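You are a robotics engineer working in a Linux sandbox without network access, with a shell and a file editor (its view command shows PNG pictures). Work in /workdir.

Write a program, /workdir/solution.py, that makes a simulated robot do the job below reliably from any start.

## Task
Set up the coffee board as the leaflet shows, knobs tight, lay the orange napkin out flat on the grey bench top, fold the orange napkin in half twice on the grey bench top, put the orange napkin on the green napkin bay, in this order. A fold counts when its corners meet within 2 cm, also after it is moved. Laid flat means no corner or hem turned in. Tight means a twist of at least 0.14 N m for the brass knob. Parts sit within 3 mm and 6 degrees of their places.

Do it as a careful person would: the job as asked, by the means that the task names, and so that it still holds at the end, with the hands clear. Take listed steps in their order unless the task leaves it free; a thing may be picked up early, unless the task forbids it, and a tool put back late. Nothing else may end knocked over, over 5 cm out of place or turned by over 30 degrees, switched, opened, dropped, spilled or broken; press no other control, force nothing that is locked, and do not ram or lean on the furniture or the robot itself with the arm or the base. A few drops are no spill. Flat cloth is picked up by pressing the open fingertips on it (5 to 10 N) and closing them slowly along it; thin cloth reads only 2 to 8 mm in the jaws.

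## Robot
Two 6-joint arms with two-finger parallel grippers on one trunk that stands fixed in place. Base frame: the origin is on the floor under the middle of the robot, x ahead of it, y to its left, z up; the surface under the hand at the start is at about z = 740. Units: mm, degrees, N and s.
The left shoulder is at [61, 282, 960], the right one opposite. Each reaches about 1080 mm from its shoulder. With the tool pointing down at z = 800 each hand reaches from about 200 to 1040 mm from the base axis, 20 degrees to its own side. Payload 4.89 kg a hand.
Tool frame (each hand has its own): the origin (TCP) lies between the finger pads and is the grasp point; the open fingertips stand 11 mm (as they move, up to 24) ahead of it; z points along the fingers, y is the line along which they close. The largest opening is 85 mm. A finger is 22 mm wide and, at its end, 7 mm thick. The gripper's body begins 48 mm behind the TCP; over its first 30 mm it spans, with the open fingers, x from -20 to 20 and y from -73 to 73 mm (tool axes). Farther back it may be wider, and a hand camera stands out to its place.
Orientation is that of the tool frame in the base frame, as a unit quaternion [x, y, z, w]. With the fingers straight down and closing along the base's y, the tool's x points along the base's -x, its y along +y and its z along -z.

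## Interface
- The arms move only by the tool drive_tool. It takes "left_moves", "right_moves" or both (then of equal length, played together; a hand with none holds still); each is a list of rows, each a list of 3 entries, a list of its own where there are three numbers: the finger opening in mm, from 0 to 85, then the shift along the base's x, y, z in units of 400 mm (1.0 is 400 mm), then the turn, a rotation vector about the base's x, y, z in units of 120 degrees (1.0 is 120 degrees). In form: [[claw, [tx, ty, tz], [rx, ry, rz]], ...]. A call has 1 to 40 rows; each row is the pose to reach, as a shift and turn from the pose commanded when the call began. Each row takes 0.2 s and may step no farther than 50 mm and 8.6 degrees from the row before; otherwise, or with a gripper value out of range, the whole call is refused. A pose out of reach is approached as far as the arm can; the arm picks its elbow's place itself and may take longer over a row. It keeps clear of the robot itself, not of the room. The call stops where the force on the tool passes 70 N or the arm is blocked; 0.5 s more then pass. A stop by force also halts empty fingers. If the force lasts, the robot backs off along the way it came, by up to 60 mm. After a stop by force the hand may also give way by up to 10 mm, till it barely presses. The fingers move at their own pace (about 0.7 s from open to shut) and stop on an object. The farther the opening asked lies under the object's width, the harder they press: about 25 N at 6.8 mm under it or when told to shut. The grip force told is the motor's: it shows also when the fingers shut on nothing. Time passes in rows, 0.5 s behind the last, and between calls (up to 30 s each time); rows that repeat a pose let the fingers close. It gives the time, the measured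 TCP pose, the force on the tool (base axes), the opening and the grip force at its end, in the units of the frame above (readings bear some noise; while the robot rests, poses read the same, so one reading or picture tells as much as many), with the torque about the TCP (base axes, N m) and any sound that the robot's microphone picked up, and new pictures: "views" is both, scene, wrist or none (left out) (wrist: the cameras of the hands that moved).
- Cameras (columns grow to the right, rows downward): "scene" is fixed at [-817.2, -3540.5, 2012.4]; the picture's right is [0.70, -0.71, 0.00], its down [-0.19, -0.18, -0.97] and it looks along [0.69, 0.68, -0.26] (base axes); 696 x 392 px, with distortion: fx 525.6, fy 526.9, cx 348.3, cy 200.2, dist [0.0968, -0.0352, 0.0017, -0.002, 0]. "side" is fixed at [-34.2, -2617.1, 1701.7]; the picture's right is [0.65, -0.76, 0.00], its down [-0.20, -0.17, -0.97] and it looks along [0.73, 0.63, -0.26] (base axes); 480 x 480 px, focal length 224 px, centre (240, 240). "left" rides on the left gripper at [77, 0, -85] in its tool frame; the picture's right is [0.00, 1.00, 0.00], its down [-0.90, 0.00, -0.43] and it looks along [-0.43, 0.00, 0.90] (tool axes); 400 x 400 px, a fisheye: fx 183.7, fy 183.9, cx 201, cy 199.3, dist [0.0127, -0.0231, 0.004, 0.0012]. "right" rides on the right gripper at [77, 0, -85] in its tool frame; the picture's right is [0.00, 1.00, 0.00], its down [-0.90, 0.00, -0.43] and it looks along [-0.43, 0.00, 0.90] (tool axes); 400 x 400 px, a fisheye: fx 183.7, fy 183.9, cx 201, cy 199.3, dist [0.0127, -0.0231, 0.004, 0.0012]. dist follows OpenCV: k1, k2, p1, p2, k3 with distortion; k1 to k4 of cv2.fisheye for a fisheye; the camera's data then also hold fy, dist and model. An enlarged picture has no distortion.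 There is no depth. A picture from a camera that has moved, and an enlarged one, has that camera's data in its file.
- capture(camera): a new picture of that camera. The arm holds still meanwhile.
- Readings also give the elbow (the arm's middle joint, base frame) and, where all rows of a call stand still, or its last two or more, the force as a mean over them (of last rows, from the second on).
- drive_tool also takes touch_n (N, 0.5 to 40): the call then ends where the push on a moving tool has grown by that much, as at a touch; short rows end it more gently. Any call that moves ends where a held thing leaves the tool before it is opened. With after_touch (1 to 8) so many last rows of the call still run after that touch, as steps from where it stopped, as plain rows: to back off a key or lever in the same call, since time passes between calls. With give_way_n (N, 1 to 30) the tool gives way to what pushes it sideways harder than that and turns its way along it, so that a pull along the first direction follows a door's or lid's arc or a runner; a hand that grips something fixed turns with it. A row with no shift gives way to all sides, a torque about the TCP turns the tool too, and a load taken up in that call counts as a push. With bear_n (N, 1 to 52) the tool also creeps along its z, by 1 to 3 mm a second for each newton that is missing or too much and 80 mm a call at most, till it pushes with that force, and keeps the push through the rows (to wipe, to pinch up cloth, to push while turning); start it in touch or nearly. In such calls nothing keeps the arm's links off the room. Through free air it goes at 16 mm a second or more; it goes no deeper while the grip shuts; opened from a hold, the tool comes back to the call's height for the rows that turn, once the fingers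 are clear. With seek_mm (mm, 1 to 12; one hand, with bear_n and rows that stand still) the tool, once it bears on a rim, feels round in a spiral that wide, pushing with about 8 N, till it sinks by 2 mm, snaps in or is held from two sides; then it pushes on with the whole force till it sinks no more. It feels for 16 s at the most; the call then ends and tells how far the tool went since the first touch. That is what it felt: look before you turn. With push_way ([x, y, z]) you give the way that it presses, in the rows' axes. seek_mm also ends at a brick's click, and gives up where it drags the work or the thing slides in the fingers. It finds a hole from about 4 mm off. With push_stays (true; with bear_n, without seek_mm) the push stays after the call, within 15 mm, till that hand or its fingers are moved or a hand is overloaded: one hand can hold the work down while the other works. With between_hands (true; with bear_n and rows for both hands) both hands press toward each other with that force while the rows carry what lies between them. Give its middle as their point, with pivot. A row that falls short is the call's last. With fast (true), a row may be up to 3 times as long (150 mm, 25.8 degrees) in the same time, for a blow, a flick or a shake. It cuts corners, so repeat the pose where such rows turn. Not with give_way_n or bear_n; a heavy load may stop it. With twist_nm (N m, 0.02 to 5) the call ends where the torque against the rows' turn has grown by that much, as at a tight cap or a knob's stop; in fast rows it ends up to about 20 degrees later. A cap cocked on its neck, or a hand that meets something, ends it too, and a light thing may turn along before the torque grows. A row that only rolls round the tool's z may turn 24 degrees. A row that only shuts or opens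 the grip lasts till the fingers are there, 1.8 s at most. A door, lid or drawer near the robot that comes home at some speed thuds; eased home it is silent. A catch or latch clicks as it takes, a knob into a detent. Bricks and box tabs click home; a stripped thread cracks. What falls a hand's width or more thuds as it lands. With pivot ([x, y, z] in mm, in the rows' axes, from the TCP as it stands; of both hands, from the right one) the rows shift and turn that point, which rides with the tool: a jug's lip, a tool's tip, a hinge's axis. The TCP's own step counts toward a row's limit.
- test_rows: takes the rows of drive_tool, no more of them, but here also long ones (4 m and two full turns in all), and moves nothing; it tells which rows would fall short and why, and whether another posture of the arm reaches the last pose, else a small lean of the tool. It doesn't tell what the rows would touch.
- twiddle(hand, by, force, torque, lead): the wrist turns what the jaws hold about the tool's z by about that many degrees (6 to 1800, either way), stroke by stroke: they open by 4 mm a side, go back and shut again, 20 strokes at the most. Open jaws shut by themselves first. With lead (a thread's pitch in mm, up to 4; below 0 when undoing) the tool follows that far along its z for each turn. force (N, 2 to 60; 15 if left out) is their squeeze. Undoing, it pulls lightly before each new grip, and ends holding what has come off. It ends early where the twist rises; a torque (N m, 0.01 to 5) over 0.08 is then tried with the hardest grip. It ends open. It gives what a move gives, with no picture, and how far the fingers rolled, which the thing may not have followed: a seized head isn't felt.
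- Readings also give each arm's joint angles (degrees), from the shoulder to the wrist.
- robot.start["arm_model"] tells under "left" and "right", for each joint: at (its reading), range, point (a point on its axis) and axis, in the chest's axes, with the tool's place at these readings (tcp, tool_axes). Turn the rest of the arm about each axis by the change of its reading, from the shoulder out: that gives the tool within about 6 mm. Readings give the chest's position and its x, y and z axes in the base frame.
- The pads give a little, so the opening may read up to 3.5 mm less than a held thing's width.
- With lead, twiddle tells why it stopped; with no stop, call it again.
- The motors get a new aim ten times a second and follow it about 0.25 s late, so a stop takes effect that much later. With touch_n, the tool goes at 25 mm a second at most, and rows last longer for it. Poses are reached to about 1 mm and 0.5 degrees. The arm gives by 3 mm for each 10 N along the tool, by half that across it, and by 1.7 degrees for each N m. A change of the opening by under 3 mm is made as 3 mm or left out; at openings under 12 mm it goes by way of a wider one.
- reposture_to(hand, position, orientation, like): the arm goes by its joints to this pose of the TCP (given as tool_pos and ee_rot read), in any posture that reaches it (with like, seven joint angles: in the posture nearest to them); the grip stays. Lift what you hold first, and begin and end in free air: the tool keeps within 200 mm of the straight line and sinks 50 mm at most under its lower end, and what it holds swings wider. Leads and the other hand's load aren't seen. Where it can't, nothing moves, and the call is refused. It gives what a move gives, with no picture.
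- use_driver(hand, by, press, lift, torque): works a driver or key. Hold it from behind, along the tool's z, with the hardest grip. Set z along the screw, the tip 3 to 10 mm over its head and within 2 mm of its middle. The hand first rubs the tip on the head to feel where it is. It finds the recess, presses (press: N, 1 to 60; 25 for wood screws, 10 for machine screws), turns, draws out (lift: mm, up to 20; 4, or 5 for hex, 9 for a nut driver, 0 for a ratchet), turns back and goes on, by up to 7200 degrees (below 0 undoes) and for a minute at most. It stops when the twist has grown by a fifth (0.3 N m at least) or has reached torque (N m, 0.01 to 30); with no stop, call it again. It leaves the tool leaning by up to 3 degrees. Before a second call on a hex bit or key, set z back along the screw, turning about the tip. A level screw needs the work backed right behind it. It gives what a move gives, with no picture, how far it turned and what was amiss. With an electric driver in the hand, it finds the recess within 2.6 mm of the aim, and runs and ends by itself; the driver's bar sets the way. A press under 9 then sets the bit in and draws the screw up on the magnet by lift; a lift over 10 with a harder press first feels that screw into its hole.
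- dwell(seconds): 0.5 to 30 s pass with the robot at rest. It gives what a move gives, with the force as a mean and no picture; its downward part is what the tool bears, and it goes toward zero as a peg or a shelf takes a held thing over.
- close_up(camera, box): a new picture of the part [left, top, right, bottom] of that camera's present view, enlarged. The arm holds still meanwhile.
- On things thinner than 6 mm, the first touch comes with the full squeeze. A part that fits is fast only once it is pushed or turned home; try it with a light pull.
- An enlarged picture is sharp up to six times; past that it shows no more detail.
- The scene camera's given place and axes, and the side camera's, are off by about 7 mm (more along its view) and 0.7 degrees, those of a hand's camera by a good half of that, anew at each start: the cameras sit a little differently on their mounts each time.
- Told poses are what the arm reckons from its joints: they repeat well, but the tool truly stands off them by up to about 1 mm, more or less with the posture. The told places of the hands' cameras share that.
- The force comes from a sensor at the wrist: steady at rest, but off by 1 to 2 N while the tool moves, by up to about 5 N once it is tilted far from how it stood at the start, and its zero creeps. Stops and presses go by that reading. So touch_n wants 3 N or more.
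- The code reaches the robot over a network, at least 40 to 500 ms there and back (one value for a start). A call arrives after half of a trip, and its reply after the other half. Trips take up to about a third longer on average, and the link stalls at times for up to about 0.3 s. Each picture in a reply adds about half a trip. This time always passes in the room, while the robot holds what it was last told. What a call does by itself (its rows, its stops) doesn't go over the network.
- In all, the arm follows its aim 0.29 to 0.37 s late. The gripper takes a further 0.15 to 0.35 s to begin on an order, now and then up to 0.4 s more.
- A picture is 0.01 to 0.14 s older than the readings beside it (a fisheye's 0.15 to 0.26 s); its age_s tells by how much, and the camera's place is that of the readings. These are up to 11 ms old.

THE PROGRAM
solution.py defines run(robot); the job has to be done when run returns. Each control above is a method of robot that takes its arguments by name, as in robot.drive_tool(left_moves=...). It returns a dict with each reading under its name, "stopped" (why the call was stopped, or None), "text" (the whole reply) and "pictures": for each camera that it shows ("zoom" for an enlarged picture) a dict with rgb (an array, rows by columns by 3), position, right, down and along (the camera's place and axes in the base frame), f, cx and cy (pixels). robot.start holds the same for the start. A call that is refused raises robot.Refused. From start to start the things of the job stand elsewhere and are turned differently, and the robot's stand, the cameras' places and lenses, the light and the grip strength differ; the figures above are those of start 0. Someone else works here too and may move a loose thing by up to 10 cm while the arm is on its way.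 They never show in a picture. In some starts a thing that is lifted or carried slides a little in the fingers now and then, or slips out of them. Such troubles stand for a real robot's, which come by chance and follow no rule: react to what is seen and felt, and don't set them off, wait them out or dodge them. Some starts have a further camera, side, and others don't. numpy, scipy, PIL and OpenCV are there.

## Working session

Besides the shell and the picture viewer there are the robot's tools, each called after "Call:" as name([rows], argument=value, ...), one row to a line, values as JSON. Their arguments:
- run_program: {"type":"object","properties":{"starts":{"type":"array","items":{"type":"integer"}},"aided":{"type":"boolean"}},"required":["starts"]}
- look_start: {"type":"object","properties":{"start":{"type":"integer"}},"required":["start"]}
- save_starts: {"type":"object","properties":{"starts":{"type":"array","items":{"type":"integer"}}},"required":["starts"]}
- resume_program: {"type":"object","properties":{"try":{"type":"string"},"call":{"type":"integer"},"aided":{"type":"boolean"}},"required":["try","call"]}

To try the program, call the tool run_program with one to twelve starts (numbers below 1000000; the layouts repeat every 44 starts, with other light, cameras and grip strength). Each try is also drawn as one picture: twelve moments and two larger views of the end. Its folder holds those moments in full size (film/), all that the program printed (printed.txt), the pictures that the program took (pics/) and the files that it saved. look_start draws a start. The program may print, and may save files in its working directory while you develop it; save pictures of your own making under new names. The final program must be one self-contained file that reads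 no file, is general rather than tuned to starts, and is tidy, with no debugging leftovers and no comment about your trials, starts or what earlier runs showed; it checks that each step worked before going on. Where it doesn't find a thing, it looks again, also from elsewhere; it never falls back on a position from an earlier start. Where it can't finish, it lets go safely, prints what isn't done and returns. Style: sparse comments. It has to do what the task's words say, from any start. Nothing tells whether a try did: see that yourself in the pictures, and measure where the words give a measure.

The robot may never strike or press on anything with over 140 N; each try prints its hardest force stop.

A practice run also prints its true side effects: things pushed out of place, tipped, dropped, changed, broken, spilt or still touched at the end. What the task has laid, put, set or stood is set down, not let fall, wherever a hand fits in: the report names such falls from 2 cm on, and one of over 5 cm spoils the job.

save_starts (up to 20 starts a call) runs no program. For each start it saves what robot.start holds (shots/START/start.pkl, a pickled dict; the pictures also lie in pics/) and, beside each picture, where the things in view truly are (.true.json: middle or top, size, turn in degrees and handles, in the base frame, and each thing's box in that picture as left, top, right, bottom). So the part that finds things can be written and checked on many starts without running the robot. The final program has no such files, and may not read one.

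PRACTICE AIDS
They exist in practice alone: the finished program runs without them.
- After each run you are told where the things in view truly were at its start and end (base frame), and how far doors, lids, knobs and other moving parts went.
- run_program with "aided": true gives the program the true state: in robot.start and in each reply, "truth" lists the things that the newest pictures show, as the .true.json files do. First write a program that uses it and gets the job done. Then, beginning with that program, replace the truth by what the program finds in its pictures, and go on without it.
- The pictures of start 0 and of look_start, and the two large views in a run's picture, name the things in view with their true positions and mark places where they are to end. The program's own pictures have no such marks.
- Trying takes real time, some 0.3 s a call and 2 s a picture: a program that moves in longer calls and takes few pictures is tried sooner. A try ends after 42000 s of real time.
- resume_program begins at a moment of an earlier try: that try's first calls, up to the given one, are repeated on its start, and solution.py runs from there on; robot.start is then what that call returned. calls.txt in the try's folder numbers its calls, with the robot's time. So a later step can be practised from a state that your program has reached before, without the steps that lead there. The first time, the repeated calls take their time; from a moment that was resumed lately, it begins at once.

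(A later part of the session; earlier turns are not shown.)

```bash
cd /workdir && cat src/c_fit.py src/d_things.py
```

```text
# ---------------------------------------------------------------- edge models

class Place:
    """Where a thing stands: the middle of its underside, and its orientation."""

    def __init__(self, pos, rot=0.0):
        self.pos, self.rot = np.array(pos, float), rot if isinstance(rot, Rot) else spin(rot)

    @property
    def yaw(self):
        return wrap(heading(self.rot.apply([0, 1, 0])) - 90)

    @property
    def axis(self):
        return self.rot.apply(UP)

    @property
    def lean(self):
        return np.degrees(np.arccos(np.clip(self.axis[2], -1, 1)))

    def tilt(self, yaw):
        """The tilt at which a hand with this yaw points from the thing's top to its foot."""
        return np.degrees(np.arctan2(-self.axis @ way(yaw), self.axis[2]))

    def world(self, points):
        return np.asarray(points, float) @ self.rot.as_matrix().T + self.pos

    def local(self, points):
        return (np.asarray(points, float) - self.pos) @ self.rot.as_matrix()

    def __mul__(self, inner):
        return Place(self.world(inner.pos), self.rot * inner.rot)

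    def inverse(self):
        return Place(self.local(np.zeros(3)), self.rot.inv())


def faced(points, along, *faces):
    """Edge points with their direction, seen wherever one of the adjoining faces is."""
    pairs = np.stack([points, points + 0.5 * unit(along)], 1)
    return lambda eye: pairs[np.any([(unit(eye - points) * face).sum(-1) > 0.08 for face in faces], 0)]


def rim(radius, z, centre=(0, 0), wall=0):
    """A level circle; with wall, only where the outer (1) or inner (-1) wall above it shows."""
    angles = np.linspace(0, 360, int(np.clip(2.2 * radius, 12, 48)), endpoint=False)
    return faced(at(centre, z) + radius * way(angles), way(angles + 90), wall * way(angles) if wall else UP)


def bar(a, b, *faces):
    a, b = np.array(a, float), np.array(b, float)
    count = int(np.clip(norm(b - a) / 3, 5, 24))
    return faced(a + np.outer((np.arange(count) + 0.7) / (count + 0.4), b - a), b - a, *(faces or [UP]))


def oblong(half, z, centre=(0, 0), foot=None):
    """A level rectangle; with foot, also the block's edges down to that height."""
    corners = [at(np.multiply(half, signs) + centre, z) for signs in ((1, -1), (1, 1), (-1, 1), (-1, -1))]
    edges = []
    for k, corner in enumerate(corners):
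        after = corners[(k + 1) % 4]
        edges.append(bar(corner, after))
        if foot is not None:
            edges.append(bar(corner, at(corner, foot), way(90 * k), way(90 * k - 90)))
        if foot == 0:
            edges.append(bar(at(corner, 0), at(after, 0), way(90 * k)))
    return edges


def flank(r0, z0, r1, z1):
    """The two outlines of a cone or cylinder."""
    def seen(eye):
        cosine = (r0 + (r1 - r0) / (z1 - z0) * (eye[2] - z0)) / norm(eye[:2])
        if abs(cosine) > 0.9:
            return np.zeros((0, 2, 3))
        sides = [way(heading(eye) + sign * np.degrees(np.arccos(cosine))) for sign in (1, -1)]
        return np.concatenate([bar(r0 * s + z0 * UP, r1 * s + z1 * UP, unit(eye))(eye) for s in sides])
    return seen


def tube(a, b, radius):
    def seen(eye):
        side = radius * unit(np.cross(np.subtract(b, a), eye - a))
        return np.concatenate([bar(a + s, b + s, unit(eye - a))(eye) for s in (side, -side)])
    return seen


def lathe(profile, mark):
    """The edges of a turned thing from any side; the profile runs from the foot up, and mark is a further circle."""
    radii, heights = np.array(profile, float).T
    circles = [rim(*circle)(1e4 * UP) for circle in (*profile, mark)]
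    walls = [flank(*low, *high) for low, high in zip(profile, profile[1:]) if high[1] - low[1] > 8]

    def seen(eye):
        pairs = np.concatenate(circles + [wall(eye) for wall in walls])
        sight = pairs[:, :1] + unit(eye - pairs[:, :1]) * np.arange(1.5, 80, 1.5)[:, None]
        return pairs[(norm(sight[..., :2]) > np.interp(sight[..., 2], heights, radii, 0, 0) - 0.2).all(1)]
    return seen


def outline(model, place, view):
    eye = place.local(view.eye)
    pairs = np.concatenate([edge(eye) for edge in model])
    return pairs if len(pairs) else np.array([[eye, eye + UP]]) * 2


def edge_profiles(view, pairs, reach):
    """Edge strength across each projected model edge, from reach (mm) before it to reach after it."""
    pixels = view.project(pairs)
    along = unit(pixels[:, 1] - pixels[:, 0])
    across, pixels = along[:, ::-1] * [1, -1], pixels[:, 0]
    scale = view.focal[0] / np.median(norm(pairs[:, 0] - view.eye))
    half = int(np.ceil(max(reach * scale, 1.5))) + 4
    steps = np.arange(-half, half + 1.0)
    line = pixels[:, None] + steps[:, None] * across[:, None]
    colours = np.mean([view.sample(line + k * along[:, None]) for k in (-2, -1, 0, 1, 2)], 0)
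    slope = norm(ndimage.gaussian_filter1d(colours, 1.0, axis=1, order=1))
    strength = slope / (norm(colours).mean(1, keepdims=True) + 60)
    return pixels, across, steps[3:-3], strength[:, 3:-3], scale


def match(view, pairs, reach):
    """For each model edge point the picture's nearest strong edge, and a weight."""
    pixels, across, steps, strength, scale = edge_profiles(view, pairs, reach)
    before, here, after = strength[:, :-2], strength[:, 1:-1], strength[:, 2:]
    merit = np.sqrt(here) * (here >= before) * (here > after) * np.exp(-0.8 * (steps[1:-1] / steps[-1]) ** 2)
    pick = np.arange(len(pairs)), merit.argmax(1)
    offset = steps[1:-1][pick[1]] + ((after - before) / np.maximum(2 * (2 * here - before - after), 1e-9))[pick]
    weight = np.clip(here[pick] / 0.02 - 0.3, 0, 1) * (merit[pick] > 0) * view.shows(pairs[:, 0])
    offset = np.where(weight > 0, offset, 0)
    return pixels + offset[:, None] * across, across, weight, np.abs(offset) < max(1.0, 0.4 * scale)


def support(model, place, view):
    """The share of the model's edges that the picture bears out."""
    pairs = place.world(outline(model, place, view))
    _, _, weight, near = match(view, pairs, 0.6)
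    seen = view.shows(pairs[:, 0])
    return float((weight * near).sum() / max(seen.sum(), 0.5 * len(seen)))


def fit(model, place, views, slack, reaches=(3, 1.5, 0.8, 0.5), axes=None, mount=False):
    """Pulls the model onto the edges in the views; slack is the doubt in x, y, z and the turns about them."""
    axes = axes or Place(place.pos)
    hand = views[0].hand
    slack = np.r_[slack, [3, 3, 3, 0.5, 0.5, 0.5] if mount else np.zeros(6)]
    free, change = np.flatnonzero(slack), np.zeros(12)

    def moved(change):
        for view in views if mount else ():
            view.mounted(change[6:])
        return axes * Place(change[:3], Rot.from_rotvec(change[3:6], degrees=True)) * axes.inverse() * place

    def misses(change):
        trial = moved(change)
        return np.concatenate([((view.project(trial.world(pairs[:, 0])) - found[0]) * found[1]).sum(1)
                               for view, pairs, found in zip(views, edges, matches)])

    change[6:] = hand.mount
    for reach in reaches:
        trial = moved(change)
        edges = [outline(model, trial, view) for view in views]
        matches = [match(view, trial.world(pairs), reach) for view, pairs in zip(views, edges)]
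        sure = np.concatenate([found[2] for found in matches])
        width = np.concatenate([np.full(len(pairs), max(0.5, 0.3 * reach * view.focal[0] / norm(trial.pos - view.eye)))
                                for view, pairs in zip(views, edges)])
        start = misses(change)
        slopes = np.column_stack([(misses(change + 0.01 * np.eye(12)[k]) - start) / 0.01 for k in free])
        step = np.zeros(len(free))
        for _ in range(6):
            weight = sure / (1 + ((start + slopes @ step) / width) ** 2) / (4 * width ** 2)
            step = -np.linalg.solve(slopes.T @ (slopes * weight[:, None]) + np.diag(slack[free] ** -2.0),
                                    slopes.T @ (weight * start) + change[free] / slack[free] ** 2)
        change[free] += step
    if mount:
        hand.mount = change[6:]
    return moved(change)


# ---------------------------------------------------------------- the things

class Kind:
    """A kind of thing: its edges, coloured spots, solids (x, y, half x, half y, rounding, top) and grip."""

    def __init__(self, name, edges, spots, solids, period=0, grip=None):
        self.name, self.edges, self.period = name, edges, period
        self.upright, self.fallen, self.leans, self.mark = self, self, (0,), None
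        self.spots = {tone: np.array(points, float) for tone, points in spots.items()}
        self.solids = np.array(solids, float)
        (self.width, self.depth, self.sides), self.aside = grip or (None, None, None), np.zeros(3)
        self.height = self.solids[:, 5].max()
        self.radius = (norm(np.abs(self.solids[:, :2]) + self.solids[:, 2:4]) + self.solids[:, 4]).max()
        self.points = np.concatenate([edge(400 * (way(a) + UP))[::3, 0] for edge in edges for a in (40, 160, 280)])
        half = self.solids[0, 2:4]
        self.discs = (dots(np.linspace(-1, 1, 3) * (half[0] - half[1]), (0,), 0), half[1] * 2 ** 0.5) if half.any() \
            else ([(0, 0, 0)], self.radius)
        corners = way(np.arange(22.5, 360, 45))[:, :2]
        self.shell = np.array([at(solid[:2] + np.sign(c) * solid[2:4] + 1.08 * solid[4] * c, z)
                               for solid in self.solids for c in corners for z in (0, solid[5])])

    def middle(self, place):
        return place.world(self.height / 2 * UP)

    def hull(self, place, margin=0.0):
        """The modelled edges in the world, spread sideways by a margin."""
        return (place.world(self.points)[:, None] + ring(np.zeros(3), margin, 4 if margin else 1)).reshape(-1, 3)


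def pot(name, outer, height, foot, spots, depth):
    edges = [rim(outer, height), rim(outer - 3, height), flank(foot, 2, outer, height - 2), rim(foot, 0, wall=1)]
    return Kind(name, edges, spots, [(0, 0, 0, 0, outer, height)], grip=(2 * outer, depth, None))


def page(s, t):
    """A point of the leaning leaflet, from its lower right corner."""
    return np.array([s, t * np.sin(np.radians(30)), 0.8 + t * np.cos(np.radians(30))])


SOCKETS = [(35, 48), (150, 48)]
WELLS = {"mug": (92.5, 48, 30), "sugar pot": (32, -58, 24), "milk pot": (96, -58, 22), "glass": (158, -58, 19)}
BAY = np.array([-98.0, 0.0, 8.0])

BOARD = Kind("board",
             [*oblong((195, 100), 16), bar((-9, -88, 16), (-9, 88, 16)),
              *[rim(r, 16, (x, y)) for x, y, r in WELLS.values()],
              *[edge for socket in SOCKETS for edge in oblong((10.4, 10.4), 27, socket)]],
             {"green": dots((-165, -98, -30), (-65, 65), 8), "wood": dots((5, 65, 125, 185), (-90, -10, 90), 16)},
             [(93, 0, 102, 100, 0, 16), (-191, 0, 4, 100, 0, 16), (-98, 95, 90, 5, 0, 16), (-98, -95, 90, 5, 0, 16),
              (-98, 0, 90, 90, 0, 8), *[(x, y, 10.4, 10.4, 0, 27) for x, y in SOCKETS]], 360)
LEAFLET = Kind("leaflet",
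               [*[bar(page(-151.7, t), page(-17.2, t)) for t in (0, 10.7, 80)],
                *[bar(page(s, 12), page(s, 78)) for s in (0, -17.2, -88.4, -151.7)]],
               {"green": [page(s, t) for s in (-140, -100) for t in (23, 68)] + [page(-268, 54)],
                "pale": [page(s, t) for s in (-7, -162, -310) for t in (25, 75)]},
               [(-210, 110 + t / 2, 210, 110 - t / 2, 0, (t + 8) * 1.74) for t in range(0, 150, 6)], 360)
HOLDER = Kind("post holder", oblong((50, 25), 24, foot=0),
              {"wood": dots((-43, 0, 43), (-18, 18), 24), "plain": dots((-66, 66), (0,), 24) + [(0, 38, 24), (0, -38, 0)]},
              [(0, 0, 50, 25, 0, 24)], 180, (50, 6, (0,)))
STUD = [flank(2.9, 121, 2.9, 128), rim(2, 130)]
POST = Kind("post", [*oblong((7, 7), 110, foot=0), flank(2.9, 113, 2.9, 127), rim(2, 130)],
            {"dark": [(0, 0, z) for z in (30, 45, 60, 75, 90, 105)], "brass": [(0, 0, z) for z in (114, 120, 126)]},
            [(0, 0, 7, 7, 0, 110), (0, 0, 0, 0, 3, 130)], 90, (14, 78, (0, 90)))
BRIDGE = Kind("bridge", [*oblong((70, 34), 10), rim(23.2, 10), rim(3.8, 10, (57.5, 0)), rim(3.8, 10, (-57.5, 0))],
              {"brown": dots((-62, -35, 35, 62), (-24, 24), 10), "plain": dots((-8, 8), (0,), 5)},
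              [(0, 0, 70, 34, 0, 10)], 180, (68, 1.5, (0,)))
KNOB = Kind("knob", [rim(10.6, 15.5), rim(10.8, 0, wall=1), flank(10.8, 1, 10.8, 13)],
            {"brass": ring(12 * UP, 5, 6), "plain": ring(8 * UP, 20, 6)}, [(0, 0, 0, 0, 11, 17)], 0, (21.5, 3, None))
HANDLE = [np.array(p, float) for p in ((0, -31, 51), (0, -42, 50), (0, -45.7, 44), (0, -45.7, 23))]
MUG = Kind("mug", [rim(29, 60), rim(26, 60), flank(29, 2, 29, 58), rim(29, 0, wall=1),
                   tube(*HANDLE[:2], 2.8), tube(*HANDLE[2:], 2.8)],
           {"red": np.r_[ring(60 * UP, 27.5, 8), dots((0,), (-34, -37, -40, -43, -45), 50)], "plain": ring(60 * UP, 12, 4)},
           [(0, 0, 0, 0, 29, 60), (0, -38, 0, 9, 3, 52)], 360, (58, 38, (35, 45, 60, 90, 120, 135, 145)))
DRIPPER = Kind("dripper", [rim(37, 62), rim(34, 62), flank(24.5, 34, 35.4, 60), rim(29, 11.5, wall=1)],
               {"pale": np.r_[ring(62 * UP, 35.5, 8), ring(62 * UP, 20, 4)]}, [(0, 0, 0, 0, 37, 62)], 0, (73.5, 48, None))
FILTER = Kind("filter", [rim(38, 44.8), rim(27.4, 44.8), rim(38, 42, wall=1)],
              {"black": ring(45 * UP, 33, 8), "brass": ring(45 * UP, 17, 6)}, [(0, 0, 0, 0, 38, 45)], 0, (76, 36, None))
LID = Kind("lid", [rim(23.9, 10.2), rim(23.9, 6.6, wall=1), flank(7, 12, 7, 22)],
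           {"brown": np.r_[ring(10 * UP, 17, 8), [(0, 0, 15)]], "plain": ring(8 * UP, 34, 6)},
           [(0, 0, 0, 0, 24, 11), (0, 0, 0, 0, 7, 24)], 0, (14, 13, None))
SUGAR = pot("sugar pot", 23, 40, 23, {"dim": ring(40 * UP, 12, 6), "plain": ring(40 * UP, 21.5, 8)}, 14)
MILK = pot("milk pot", 21, 55, 21, {"black": ring(55 * UP, 14, 8), "plain": ring(55 * UP, 19.5, 8)}, 28)
GLASS = pot("glass", 21, 62, 18, {"blue": np.r_[ring(62 * UP, 19.5, 8), ring(45 * UP, 9, 4)]}, 36)
COUNTS = {BOARD: 1, LEAFLET: 1, HOLDER: 1, BRIDGE: 1, FILTER: 1, MUG: 1, GLASS: 1, DRIPPER: 1, LID: 1, MILK: 1, SUGAR: 1,
          KNOB: 2, POST: 2}


def falls(kind, leans, tone, profile, mark):
    """Gives the kind its leans at rest and its look from any side; mark is the circle that tells its ends apart."""
    radii, heights = np.array(profile, float).T
    spots = [ring(z * UP, 0.8 * np.interp(z, heights, radii), 6) for z in kind.height * np.array([0.1, 0.45, 0.8])]
    kind.fallen = Kind(kind.name, [lathe(profile, mark)], {tone: np.concatenate(spots)},
                       [(0, 0, 0, 0, kind.radius, kind.height)], grip=(kind.width, kind.depth + 3, None))
    kind.fallen.upright, kind.leans, kind.mark = kind, leans, mark


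falls(KNOB, (0, 86, 180), "gleam", [(10.8, 0.1), (10.8, 15.9)], (3.3, 0))
falls(MUG, (0, 90), "red", [(28.8, 0.2), (28.8, 59.9)], (26.3, 60))
falls(SUGAR, (0, 90), "grey", [(23, 0.5), (23, 39.9)], (19.8, 40))
falls(MILK, (0, 90), "grey", [(21, 0.7), (21, 54.8)], (17.8, 55))
falls(GLASS, (0, 87), "blue", [(17.8, 0.5), (21, 61.8)], (18, 62))
falls(FILTER, (0, 56, 38), "brass", [(10, 0), (28.5, 42), (38, 42), (38, 44.8)], (27.4, 44.8))
falls(DRIPPER, (0, 81, 60, 22), "grey", [(22, 0), (22, 11.5), (29, 11.5), (29, 16), (19, 16), (37, 62)], (34, 62))
POST.fallen = Kind("post", POST.edges, {"dark": [(0, y, z) for y in (-3, 3) for z in range(10, 110, 18)],
                                        "light": [(0, y, z) for y in (-14, 14) for z in (15, 55, 95)]}, POST.solids, 90)
POST.fallen.upright, POST.leans = POST, (0, 90, 78)
BRIDGE.fallen = Kind("bridge", BRIDGE.edges, {"dark": BRIDGE.spots["brown"]}, BRIDGE.solids, 180, (68, 1.5, (0,)))
BRIDGE.fallen.upright, BRIDGE.leans = BRIDGE, (0, 20, 40, 58)
# Where its long sides cannot be got at, the bridge is held between its big hole and one end.
BRIDGE_END = Kind("bridge", BRIDGE.edges, BRIDGE.fallen.spots, BRIDGE.solids, 360, (49.6, 1.5, (90,)))
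BRIDGE_END.upright, BRIDGE_END.aside = BRIDGE, np.array([45.2, 0, 0])


def resting(kind, lean):
    """The leaning thing's place with its middle over the origin."""
    tipped = Place(np.zeros(3), Rot.from_euler("x" if kind.upright is BRIDGE else "y", lean, degrees=True))
    return Place(-at(kind.middle(tipped), tipped.world(kind.points)[:, 2].min() * (lean > 0)), tipped.rot)


class Chart:
    """One picture laid out on the bench's level, for sweeping a model over it."""

    def __init__(self, view, grid, seen=None):
        self.view, self.grid = view, grid
        points = grid.points(BENCH)
        self.seen = (view.shows(points) if seen is None else seen).astype(np.float32)
        self.tones = view.tones(points)
        slopes = [ndimage.gaussian_filter(self.tones * [1, 0.8, 0.8], (0.8, 0.8, 0), order=order)
                  for order in ((1, 0, 0), (0, 1, 0))]
        across = [np.minimum(norm(slopes[0] * c + slopes[1] * s) / 0.1, 1.5) for c, s, _ in way(np.arange(4) * 45.0)]
        self.layers = {k: cv2.dilate(np.clip(across[k] - across[k - 2], 0, 1).astype(np.float32), np.ones((3, 3)))
                       * self.seen for k in range(4)}

    def layer(self, key):
        if key not in self.layers:
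            self.layers[key] = likeness(self.tones, key).astype(np.float32) * self.seen
        return self.layers[key]

    def sweep(self, keys, offsets, region):
        """The mean of the layers at the offsets, for a thing standing at each cell of the region."""
        eye, total, count = self.view.eye, 0, 0
        for key, offset in zip(keys, offsets):
            scale = (eye[2] - BENCH) / (eye[2] - offset[2])
            row, column = self.grid.cells(eye[:2] + (region.low + offset[:2] - eye[:2]) * scale)
            step = scale * region.pitch / self.grid.pitch
            matrix = np.array([[step, 0, column], [0, step, row]])
            value, seen = [cv2.warpAffine(image, matrix, region.shape[::-1], flags=cv2.WARP_INVERSE_MAP)
                           for image in (self.layer(key), self.seen)]
            total, count = total + value, count + seen
        return total / np.maximum(count, 0.7 * len(offsets) + 1e-6)

    def search(self, kind, region, z=BENCH, yaws=None, most=4, lean=0):
        """The likeliest places of a thing of this kind, best first."""
        if yaws is None:
            yaws = np.arange(0, 360, min(15.0, 800 / kind.height)) if lean % 180 else np.arange(0, kind.period or 1, 15.0)
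        rest = resting(kind, lean)
        narrow = max(region.shape) * region.pitch < 100
        eye = self.view.eye - region.place(np.array(region.shape) / 2, 0) if narrow else np.array([0, 0.01, 1e4])
        scores = []
        for yaw in yaws:
            place = Place(z * UP, yaw) * rest
            pairs = place.world(np.concatenate([edge(place.local(eye)) for edge in kind.edges]))
            pairs = pairs[::len(pairs) // 50 + 1]
            flat = (pairs - eye) / (eye[2] - pairs[..., 2:])
            turns = np.round(heading((flat[:, 1] - flat[:, 0]).T) / 45 + 2).astype(int) % 4
            score = 0.1 + self.sweep(turns, pairs[:, 0], region)
            for tone, points in kind.spots.items():
                score = score * (0.1 + 0.9 * self.sweep([tone] * len(points), place.world(points), region))
            scores.append(cv2.GaussianBlur(score, (3, 3), 0))
        best = np.max(scores, 0)
        peaks = np.argwhere(best >= ndimage.maximum_filter(best, int(24 / region.pitch) | 1))
        peaks = sorted(map(tuple, peaks), key=lambda cell: -best[cell])[:most]
        return [(best[cell], Place(region.place(cell, z), yaws[np.argmax([s[cell] for s in scores])]) * rest) for cell in peaks]


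def colouring(kind, place, view):
    """How well the worst of the thing's colours shows."""
    shares = []
    for tone, points in kind.spots.items():
        points = place.world(points)
        seen = view.shows(points)
        shares.append((likeness(view.tones(points), tone) * seen).sum() / max(seen.sum(), 0.5 * len(seen)))
    return min(shares)
```

```bash
cd /workdir && cat src/e_scene.py src/f_moves.py src/f_search.py
```

```text
# ---------------------------------------------------------------- what stands where

class Thing:
    """A thing in its place; seat is its place on the board once it is fitted, held its place in the hand."""

    def __init__(self, kind, place):
        self.kind, self.place, self.seat, self.held, self.gripped = kind, place, None, None, None
        self.home, self.missed = None, []  # where it stood before it was set aside, and the grips that failed

    def gaps(self, points):
        """Level and upright distances of points from each of the thing's solids."""
        local, solids = self.place.local(points)[..., None, :], self.kind.solids
        beyond = np.abs(local[..., :2] - solids[:, :2]) - solids[:, 2:4]
        return norm(np.maximum(beyond, 0)) + np.minimum(beyond.max(-1), 0) - solids[:, 4], local[..., 2] - solids[:, 5]

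    def silhouette(self, view):
        return cv2.convexHull(np.clip(view.project(self.place.world(self.kind.shell)), -4000, 4000).astype(np.int32))


def body(hand, pos, turn, opening):
    """Points on the underside of the hand and wrist."""
    half, end = opening / 2, tip(opening)
    finger = np.array([(11, half, end), (11, half + 7, end), (11, half + 13, end - 6), (13, half + 14, end - 38),
                       (15, half + 33, end - 47), (15, half + 32, end - 62), (14, 61 + half / 4.5, end - 85)])
    points = [finger * [x, y, 1] for x in (1, 0, -1) for y in (1, -1)]
    points += [dots((-20, 20), (-20, 0, 20), -48), dots((-56, -40, 66, 82), (-15, 0, 15), -84),
               dots((96,), (-14, 14), -105), ring(-102 * UP, 38), ring(-190 * UP, 45, 8)]
    rot = frame(*turn)
    joint, wrist = hand.posture(pos, rot)[3], pos - rot.apply(hand.length * UP)
    shell = np.r_[ring(-35 * UP, 55, 6), [-68 * UP]]
    return np.concatenate([rot.apply(np.concatenate(points)) + pos, joint + shell, (joint + wrist) / 2 + shell])


def doubt(kind, shift=2.0, turn=3.0, rise=0.0, lean=0.0):
    return [shift, shift, rise, lean, lean, turn if kind.period else 0]


def borne_out(kind, place, view, expected):
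    """Whether the picture shows the thing there; colours fade in the hand's shadow, so edges do for a known one."""
    edges, colours = support(kind.edges, place, view), colouring(kind, place, view)
    log('   check', kind.name, place.pos, round(place.yaw, 1), edges, colours)  #dev
    keep(kind.name.replace(' ', '_'), view, (place.pos, place.rot.as_quat()))  #dev
    if kind is LEAFLET:
        return edges > 0.4 and edges + colours > 0.95
    if kind is POST:
        return edges > 0.66
    return edges > 0.61 and (expected or colours > 0.3) or kind is KNOB and min(edges, colours) > 0.44


def by_handle(view, pos):
    """The mug's likely places: turned to where its handle shows redder than what lies to either side."""
    yaws = np.arange(0, 360, 2.0)
    loop = np.array([(r, z) for r in (35, 38, 41) for z in (50.5, 16.5)] + [(44, 48), (44, 19)] + [(45.7, z) for z in range(24, 45, 5)])
    points = pos + loop[:, 1:] * UP + way(yaws - 90)[:, None] * loop[:, :1]
    colours = view.sample(view.project(points)) / view.hand.white
    red = (colours[..., 0] - colours[..., 1]) / (colours[..., 0] + colours[..., 1] + 0.1)
    climb = (view.eye - points) * ((60 - loop[:, 1]) / (view.eye[2] - points[..., 2]))[..., None]
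    seen = view.shows(points) & np.all([norm((points + s * climb - pos)[..., :2]) > 30 for s in np.linspace(0, 1, 6)], 0)
    sides = [np.roll(red, by, 0) for by in (-7, 7)]
    contrast = (np.clip(red - (np.maximum(*sides) + np.mean(sides, 0)) / 2, -0.1, 0.3) * seen).sum(1) / np.maximum(seen.sum(1), 6)
    log('   handle', yaws[contrast.argmax()], contrast.max(), np.sort(contrast[np.abs(wrap(yaws - yaws[contrast.argmax()])) > 15])[-1])  #dev
    return [Place(pos, yaws[contrast.argmax()] + by) for by in (0, -4, 4) if contrast.max() > 0.06]


def pinpoint(hand, kind, guess, reach, expected=False, view=None):
    """The exact place of a thing that should stand near the guess, or None."""
    turns = range(0, 360, 45) if kind is MUG else (0,)
    view = view or close_up(hand, [kind.hull(guess * Place(np.zeros(3), turn), reach / 2 + 3) for turn in turns])
    if guess.lean > 12 or kind.upright is not kind:
        place = fit(kind.edges, guess, [view], [1.5, 1.5, 0.3, 0.5, 0.5, 2], axes=Place(kind.middle(guess)))
        keep('lying', view, (place.pos, place.rot.as_quat(), kind.name))  #dev
        log('   lying', place.pos - guess.pos, support(kind.edges, place, view))  #dev
        return place if support(kind.edges, place, view) > 0.4 else None
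    extent = norm(kind.points[:, :2]).max()
    pitch = max(1.0, extent / 70)
    corners = view.lift(view.project(kind.hull(guess, reach + 14)), BENCH)
    corners = np.clip(corners, guess.pos - 500, guess.pos + 500)
    chart = Chart(view, Grid(corners.min(0), corners.max(0), pitch))
    spread = np.degrees(min(reach / extent, 0.75))
    yaws = guess.yaw + np.linspace(-spread, spread, 9) if kind.period else [guess.yaw]
    _, place = chart.search(kind, Grid.around(guess.pos, reach, pitch), guess.pos[2], yaws, 1)[0]
    slack, reaches = doubt(kind, lean=1.0 * (kind is POST)), np.array([2, 1.2, 0.7, 0.5]) * pitch

    def best(starts):
        return max((fit(kind.edges, start, [view], slack, reaches) for start in starts),
                   key=lambda place: support(kind.edges, place, view), default=None)

    place = best([place, Place(guess.pos, guess.yaw)])
    if kind is MUG:
        place = best(by_handle(view, place.pos))
    if kind is LID and guess.pos[2] > BENCH + 20:
        slack = doubt(kind, rise=0.5, lean=3)
        place = best([place, guess] + [Place(place.pos + 3 * UP, Rot.from_rotvec(8 * axis, degrees=True))
                                       for axis in ring(np.zeros(3), 1, 6) if guess.lean < 3])
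    return place if place and borne_out(kind, place, view, expected) else None


class Scene:
    AREA = Grid((400, -480), (1120, 880), 3.0)

    def __init__(self, bot):
        self.bot, self.things, self.cloth, self.fronts = bot, [], np.zeros((0, 3)), []
        self.napkin, self.hems = None, 0.0  # the napkin's middle, and the way that its loose corners point

    @property
    def front(self):
        if not self.fronts:
            raise Trouble("the bench's front edge was not found")
        return np.median(self.fronts)

    @property
    def centre(self):
        """About the middle of the bench top."""
        return np.array([self.front + 357, self.one(BOARD).place.pos[1] - 200, BENCH])

    def all(self, kind):
        return [thing for thing in self.things if thing.kind.upright is kind]

    def one(self, kind):
        if not self.all(kind):
            raise Trouble(f"the {kind.name} was not found")
        return self.all(kind)[0]

    def move_board(self, place):
        self.one(BOARD).place = place
        for thing in self.things:
            if thing.seat is not None:
                thing.place = place * thing.seat

    def missing(self):
        return [kind for kind, count in COUNTS.items() if len(self.all(kind)) < count]

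    def inside(self, point):
        return any((np.maximum(*thing.gaps(point)) < -4).any() for thing in self.things)

    def room(self, spots, skip=()):
        """Level distance of bench spots from the nearest thing, the napkin and the front edge."""
        gaps = [thing.gaps(spots)[0].min(-1) for thing in self.things if thing not in skip]
        if len(self.cloth):
            gaps.append(norm(spots[..., None, :2] - self.cloth[:, :2]).min(-1) - 12)
        return np.min(gaps + [spots[..., 0] - self.front - 25], 0)

    def room_for(self, thing, spots, yaw):
        """The gap that would be left round the thing if it stood at these spots."""
        centres, radius = thing.kind.discs
        return self.room(spots[..., None, :] + spin(yaw).apply(centres), [thing]).min(-1) - radius

    def crowding(self, points, skip=()):
        """How tight it is for points that come straight down to these places; infinite if they would touch."""
        if points[:, 2].min() < BENCH + 0.8:
            return np.inf
        cost = 0.0
        for thing in self.things:
            if thing not in skip and norm(thing.place.pos - points[0]) < thing.kind.radius + 380:
                level, upright = thing.gaps(points)
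                gap = np.maximum(level, 4 * upright).min()
                cost += np.inf if gap < 2.5 else np.exp(-gap / 8)
        low = points[points[:, 2] < BENCH + 50]
        if len(low) and len(self.cloth):
            cost += 0.4 * np.exp(-norm(low[:, None, :2] - self.cloth[:, :2]).min() / 15)
        return cost

    def headroom(self, points, skip=(), margin=18):
        """By how much the points must be raised to pass over everything near them."""
        need = BENCH + 75 - points[..., 2].min()
        for thing in self.things:
            if thing not in skip:
                level, upright = thing.gaps(points)
                need = max(need, np.where(level < margin, margin - upright, -np.inf).max())
        return need

    def open_to(self, view, points, skip=()):
        """Which points the picture shows, with no known thing before or behind them."""
        hidden = np.zeros(view.rgb.shape[:2], np.uint8)
        for thing in self.things:
            if thing not in skip:
                cv2.fillConvexPoly(hidden, thing.silhouette(view), 255)
        return view.shows(points) & (view.sample(view.project(points), cv2.dilate(hidden, np.ones((5, 5)))) == 0)

    def note_cloth(self, view):
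        """Brings what is known of the napkin's place up to date."""
        grid = Grid(self.AREA.low - 40, (1000, 700), 4.0)
        points = grid.points(BENCH + 4)
        orange = self.open_to(view, points) & (likeness(view.tones(points), "orange") > 0.5)
        labels, _ = ndimage.label(ndimage.binary_opening(orange, iterations=2))
        areas = np.bincount(labels[labels > 0], minlength=1) * grid.pitch ** 2
        kept = self.cloth[~self.open_to(view, self.cloth)] if len(self.cloth) else self.cloth
        self.cloth = np.r_[kept, points[::3, ::3][(areas[labels] > 3000)[::3, ::3]]]

    def note_front(self, view):
        """Finds the bench's front edge: the first long straight edge on the way to the robot."""
        xs, ys = np.arange(380.0, 580, 2), np.arange(-200.0, 200, 8) + view.eye[1]
        best = []
        for slope in np.linspace(-0.08, 0.08, 9):
            points = np.stack(np.broadcast_arrays(xs[:, None] + slope * (ys - ys.mean()), ys, BENCH), -1)
            step = norm(ndimage.gaussian_filter1d(view.tones(points), 1.0, axis=0, order=1))
            sharp = step - ndimage.median_filter(step, (11, 1)) > 0.012
            best.append((sharp & view.shows(points)).sum(1) / np.maximum(view.shows(points).sum(1), 25))
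        share = np.max(best, 0)
        lines = xs[share > 0.75]
        if len(lines):
            self.fronts.append(lines[lines > lines.max() - 10].mean())

    def taken(self, kind, place, view):
        """Whether a likely place is merely a known thing, or a drawing on the leaflet."""
        for thing in self.things:
            if kind is LEAFLET:
                if thing.kind is BOARD and thing.place.local(place.pos)[1] < 105:
                    return True
            elif thing.kind is LEAFLET:
                if cv2.pointPolygonTest(thing.silhouette(view), view.project(place.pos).tolist(), False) > 0:
                    return True
            elif thing.gaps(place.pos)[0].min() < 5 and not (thing.kind is HOLDER and place.pos[2] > BENCH + 3):
                return True
        return False

    def scan(self, hand, kinds=COUNTS):
        """Looks for whatever is still missing in what the hand's camera sees now."""
        view = picture(hand)
        if hand.white is None:
            balance(view)
        keep('scan', view)  #dev
        chart = Chart(view, Grid(self.AREA.low - 40, (1300, 930), 2.0))
        for kind in [kind for kind in self.missing() if kind in kinds]:
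            yaws = np.arange(-115, -64, 5.0) if kind in (BOARD, LEAFLET) else [0.0] if kind is POST else None
            found = chart.search(kind, self.AREA, yaws=yaws, most=8)
            if kind is POST:
                found = [(1, holder.place * Place((x, 0, 6))) for holder in self.all(HOLDER) for x in (-28, 28)] + found
            found = [place for score, place in found if score > 0.15 and not self.taken(kind, place, view)]
            for guess in found[:COUNTS[kind] + 1 + 2 * (kind is POST)]:
                if kind in self.missing() and not self.taken(kind, guess, view) and view.shows(kind.hull(guess)).mean() > 0.6:
                    place = pinpoint(hand, kind, guess, 6 if guess.pos[2] > BENCH else 14)
                    if place is not None and not self.taken(kind, place, view):
                        self.things.append(Thing(kind, place))
        self.note_cloth(view)
        if hand.mount.any():
            self.note_front(view)


# ---------------------------------------------------------------- moving about

def within_reach(hand, pos, turn):
    pos = np.array(pos, float)
    for _ in range(80):
        if hand.posture(pos, frame(*turn))[0] > 4:
            break
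        pos += 5 * unit(at(hand.base - pos, 0)) * (1 if norm((pos - hand.base)[:2]) > 600 else -1)
    return pos


def guarded(reply):
    if reply["stopped"]:
        raise Trouble(f"a move was stopped: {reply['stopped']}")


def way_to(scene, hand, goal, turn, opening=None, load=None):
    """Stops that lead up, across and down to the goal, no higher than the things on the way demand."""
    start, goal = hand.pos, np.asarray(goal, float)
    turn = hand.unwound(start, hand.turn, goal, (list(turn) + [0.0, 0.0])[:3])
    level = 0.0
    for s in np.linspace(0, 1, int(max(norm((goal - start)[:2]) / 15, np.abs(turn - hand.turn).max() / 10)) + 2):
        pos, lean = at(start + (goal - start) * s, 900), hand.turn + (turn - hand.turn) * s
        points = body(hand, pos, lean, max(hand.width, opening or 0))
        if load is not None:
            points = np.r_[points, load.kind.hull(Place(pos, frame(*lean)) * load.held)]
        level = max(level, 900 + scene.headroom(points, [load]))
    high = [at(start, max(level, start[2])), at(goal, max(level, goal[2]))]
    return [(within_reach(hand, high[0], hand.turn),), (within_reach(hand, high[1], turn), turn, opening), (goal,), (None,), (None,)]


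def travel(scene, hand, goal, turn, opening=None, load=None):
    guarded(hand.go(*way_to(scene, hand, goal, turn, opening, load)))


def park(scene, hand):
    """Takes a hand out of the other's way."""
    spot = np.array([430.0, 90 + hand.side * 560, 1010.0])
    if norm(hand.pos - spot) > 30:
        travel(scene, hand, spot, (0, 0), 85)


def look_over(scene, hand, spot, yaw=0.0, z=1080.0):
    """Holds the camera high over a spot, or as near to that as the arm reaches."""
    park(scene, hand.other)
    turn = (yaw, np.interp(spot[0], (600, 700), (0, 10)))
    travel(scene, hand, within_reach(hand, at(spot, z) + 60 * way(yaw), turn), turn, 85)


def calibrate(scene, hand):
    """Finds how the camera really sits on the hand, from several views of the board."""
    board = scene.one(BOARD)
    park(scene, hand.other)
    middle, views = board.place.world([93, 0, 16]), []
    for yaw, offset in ((0, (-40, 60, 290)), (75, (10, 70, 190)), (150, (-70, 30, 240)), (-75, (-30, -110, 230)),
                        (0, (20, -90, 180)), (-150, (-90, -10, 210))):
        pos = within_reach(hand, middle + offset, (yaw, 0))
        if hand.reaches(pos, (yaw, 0), 0):
            travel(scene, hand, pos, (yaw, 0), 85)
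            views.append(close_up(hand, ring(middle, 125)))
            keep('cal', views[-1])  #dev
    for start in [board.place.pos, *ring(board.place.pos, 9, 6), *ring(board.place.pos, 18, 10)]:
        place = fit(BOARD.edges, Place(start, board.place.rot), views, [8, 8, 0, 0, 0, 2], (9, 7, 5, 4, 3, 2, 1.2, 0.8, 0.5), mount=True)
        log('calibrated', hand.name, hand.mount, place.pos, place.yaw, np.array([support(BOARD.edges, place, v) for v in views]))  #dev
        if np.mean([support(BOARD.edges, place, view) for view in views]) > 0.8:
            board.place = place
            return True
        hand.mount = np.zeros(6)
    return False


def find_all(scene, kinds=COUNTS):
    """Looks from one place after another until none of these kinds is missing."""
    left, right = scene.bot.hands
    spots = [(left, (700, 300), 0), (right, (780, -120), 0), (left, (600, 560), 20), (right, (620, -150), -20),
             (left, (620, 80), -20), (right, (850, 0), 50), (right, (850, -300), -50), (left, (800, 620), 40),
             (left, (520, 300), 0), (left, (560, 720), 0), (right, (520, -50), 0)]
    for hand, spot, yaw in spots:
        if not set(kinds) & set(scene.missing()):
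            break
        look_over(scene, hand, spot, yaw)
        scene.scan(hand, kinds)
    log('missing', [k.name for k in scene.missing() if k in kinds])  #dev


def survey(scene):
    scene.bot.together(*[[(at(hand.pos, max(hand.pos[2], 1060)), None, 85)] for hand in scene.bot.hands])
    find_all(scene, [BOARD, LEAFLET])
    for hand, spots in zip(scene.bot.hands, ([(580, 200), (580, 500)], [(580, -60), (800, -120)])):
        if not any(calibrate(scene, hand) for _ in range(2)):
            raise Trouble(f"the {hand.name} camera could not be checked against the board")
        for spot in spots:
            look_over(scene, hand, spot)
            scene.scan(hand, [kind for kind in COUNTS if hand.side < 0 or kind not in (HOLDER, POST, KNOB)])
    find_all(scene)


# ---------------------------------------------------------------- finding what has fallen or been moved

def sphere(kind, middle):
    """Points that take in a thing with this middle, however it lies."""
    reach = np.hypot(norm(kind.points[:, :2]).max(), kind.height / 2) * 1.3 + 8
    return np.r_[ring(middle, reach), ring(middle + 0.6 * reach * UP, 0.8 * reach)]


def perched(kind, middle):
    """Whether a thing with this middle must lie on top of other parts."""
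    return middle[2] > BENCH + 14 + kind.height / 2 + kind.radius


def refit(kind, views, place, shift=(0, 0, 0), turn=(0, 0, 0)):
    """Fits the thing in all its freedoms, after nudging it about its middle; gives its support and place."""
    centre = Place(kind.middle(place), heading(place.axis))
    start = centre * Place(shift, Rot.from_rotvec(turn, degrees=True)) * centre.inverse() * place
    reaches = np.minimum((4, 2.5, 1.5, 1), max(kind.radius, kind.height / 2) / 5)
    place = fit(kind.edges, start, views, doubt(kind, 3, 5, 3, 5), reaches, Place(kind.middle(start), start.rot))
    singly = [fit(kind.edges, place, [view], doubt(kind, 0.5, 0.5, 0.5, 0.5), (1, 0.5)) for view in views]
    score = np.mean([support(kind.edges, own, view) for own, view in zip(singly, views)])
    for own, view in zip(singly, views) if kind.upright.mark else ():
        radius, z = kind.upright.mark
        if unit(own.local(view.eye) - z * UP)[2] * np.sign(z - 1) > 0.25:
            marked = match(view, own.world(rim(radius, z)(1e4 * UP)), 0.7)[2].mean()
            score += 0.5 / len(views) * (marked - 0.55) * (score > 0.5)
    return score, place


def any_pose(kind, views, middle):
    """How a thing lies that has its middle near this point, and how well the views bear that out."""
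    def best(pairs):
        return max(pairs, key=lambda pair: pair[0])

    corners = np.clip(views[0].lift(views[0].project(sphere(kind, middle)), BENCH), middle - 300, middle + 300)
    chart = Chart(views[0], Grid(corners.min(0) - 20, corners.max(0) + 20, 1.0))
    found, steps = [], np.r_[np.eye(3), -np.eye(3)]
    for lean in kind.upright.leans:
        region, sectors = Grid.around(middle, 18 + kind.height / 3, 1.5), range(0, 360 if lean % 180 else 1, 20)
        levels = middle[2] - kind.middle(resting(kind, lean))[2] + np.array([-10, 0, 10]) if perched(kind, middle) else [BENCH]
        pair = best(refit(kind, views, chart.search(kind, region, z, yaw + np.array([0, 6.7, 13.3]), lean=lean)[0][1])
                    for yaw in sectors for z in levels)
        for size in np.array([0.5, 0.25]) * min(kind.radius, 25):
            pair = best([pair] + [refit(kind, views, pair[1], size * step) for step in steps])
            turns = *(min(12, 700 / kind.height) * steps), (0, 180 * (lean > 0), 0), (0, 0, 90), (0, 0, -90)
            pair = best([pair] + [refit(kind, views, pair[1], turn=turn) for turn in turns])
        found.append(pair)
    log('   poses', middle.round(), [(round(float(s), 2), round(p.lean), round(heading(p.axis))) for s, p in found], 'flipped', round(refit(kind, views, best(found)[1], turn=(0, 180, 0))[0], 2), 'colour', colouring(kind, best(found)[1], views[0]))  #dev
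    return best(found)


def examine(scene, hand, kind, middle):
    """How a thing lies near this point, after a look at both its ends; None if it is not there."""
    views = [close_up(hand, sphere(kind, middle))]
    score, place = any_pose(kind, views, middle)
    keep('first', views[0], (place.pos, place.rot.as_quat(), kind.name))  #dev
    if score < 0.55 or colouring(kind, place, views[0]) < 0.25:
        return None
    middle, above, turn = kind.middle(place), hand.pos, hand.turn
    level = max(860, middle[2] + max(kind.height / 2, kind.radius) + 45)
    for yaw in (place.yaw if kind.upright is BRIDGE else heading(place.axis)) + np.array([0, 180]):
        pos = within_reach(hand, at(middle - 70 * way(yaw), level), (yaw, 0))
        pos += max(scene.headroom(body(hand, pos, (yaw, 0), 85)), 0) * UP
        travel(scene, hand, within_reach(hand, pos, (yaw, 0)), (yaw, 0), 85)
        view = close_up(hand, sphere(kind, middle))
        views += [view] * int(view.shows(kind.hull(place)).mean() > 0.7)
    score, place = any_pose(kind, views, middle)
    [keep('end', view, (place.pos, place.rot.as_quat(), kind.name)) for view in views[1:]]  #dev
    if score > 0.63 and kind.hull(place)[:, 2].min() > BENCH - 5 and (perched(kind, middle) or not scene.inside(kind.middle(place))):
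        return place
    travel(scene, hand, above, turn, 85)
    return None


def strays(scene, hand, kind, spot):
    """Points round a spot at which a fallen thing may lie: on its level, the bare bench, the napkin, the board or anything low."""
    view = max(picture(hand), close_up(hand, ring(at(spot, BENCH), 205)), key=lambda view: view.focal[0])
    grid = Grid.around(spot, 300, 2.0)
    keep('strays', view)  #dev
    points = grid.points(BENCH)
    bench = (np.abs(points - scene.centre)[..., :2] < (370, 680)).all(-1)
    whole = Chart(view, grid, bench & view.shows(points))

    def likely(chart, centre, reach, z):
        found = [pair for lean in kind.upright.leans for pair in chart.search(kind, Grid.around(centre, reach, 3.0), z, lean=lean)]
        return [kind.middle(place) for score, place in sorted(found, key=lambda pair: -pair[0]) if score > 0.2]

    middles = likely(whole, spot, 70, spot[2] + 5)[:1] if spot[2] > BENCH + 35 else []
    free, cloth = scene.open_to(view, points), np.zeros(grid.shape, np.uint8)
    for cell in grid.cells(scene.cloth).astype(int):
        cv2.circle(cloth, cell[::-1].tolist(), 7, 1, -1)
    for seen, z, count in ((free & (cloth == 0), BENCH, 2), (free, BENCH + 4, 1),
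                           (scene.open_to(view, points, scene.all(BOARD)) & ~free, BENCH + 14, 2),
                           (scene.open_to(view, points, [thing for thing in scene.things if thing.kind.height < 30]), BENCH + 4, 1)):
        most = len(middles) + count
        for rough in likely(Chart(view, grid, bench & seen), spot, 220, z)[:5]:
            for middle in likely(whole, rough, 45, z)[:1] + [rough] if len(middles) < most else ():
                if all(norm(middle - other) > 25 for other in middles) and not scene.inside(middle):
                    middles.append(middle)
                    log('   stray', middles[-1].round())  #dev
    return middles


def search(scene, kind, near):
    """The place of a thing that may stand or lie anywhere on the bench, or None."""
    known = list(scene.things)
    spots = sorted(scene.centre + dots((-190, 150), (-480, -160, 160, 480), 0), key=lambda spot: norm(spot - near))
    for spot in [near] + spots:
        hand = scene.bot.left if spot[1] > 60 else scene.bot.right
        look_over(scene, hand, spot)
        scene.scan(hand, [kind])
        standing, scene.things = [thing.place for thing in scene.things[len(known):]], list(known)
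        if standing and kind is not KNOB:
            return standing[0]
        for middle in map(kind.middle, standing) if standing else strays(scene, hand, kind.fallen, spot):
            place = examine(scene, hand, kind.fallen, middle)
            if place is not None:
                return place
    return None


def refind(scene, thing, riders=()):
    """Searches for a thing that is no longer where it was; the riders will have gone with it."""
    log('refind', thing.kind.name)  #dev
    kind, known = thing.kind.upright, scene.things
    if kind is POST:
        follow_holder(scene)
    scene.things = [other for other in known if other not in (thing, *riders)]
    try:
        place = search(scene, kind, thing.place.pos)
    finally:
        scene.things = known
    if place is None:
        raise Lost(f"the {kind.name} is not to be found on the bench")
    log(' found', kind.name, kind.middle(place), round(place.lean), round(heading(place.axis)), [(x['centre'], x['tilt']) for x in true(scene.bot, {v: k for k, v in _NM.items()}[kind.name])])  #dev
    if place.lean < (2.5 if kind is BRIDGE else 8):
        foot = kind.middle(place) - kind.height / 2 * UP
        thing.kind, thing.place = kind, Place(at(foot, foot[2] if foot[2] > BENCH + 3 else BENCH), place.yaw)
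    else:
        thing.kind, thing.place = kind if kind is POST else kind.fallen, place


def follow_holder(scene):
    """Looks whether the post holder has been moved, and with it the posts that stand in it."""
    holder, hand = scene.one(HOLDER), scene.bot.right
    before = holder.place
    posts = [post for post in scene.all(POST) if norm(before.local(post.place.pos)) < 35 and post.place.lean < 8]
    look_over(scene, hand, before.pos - [60, 0, 0])
    place = pinpoint(hand, HOLDER, before, 12, True)
    if place is None:
        refind(scene, holder, posts)
    else:
        holder.place = place
    holder.place = Place(holder.place.pos, before.yaw + wrap(holder.place.yaw - before.yaw, 180))
    for post in posts:
        post.place = holder.place * before.inverse() * post.place
```

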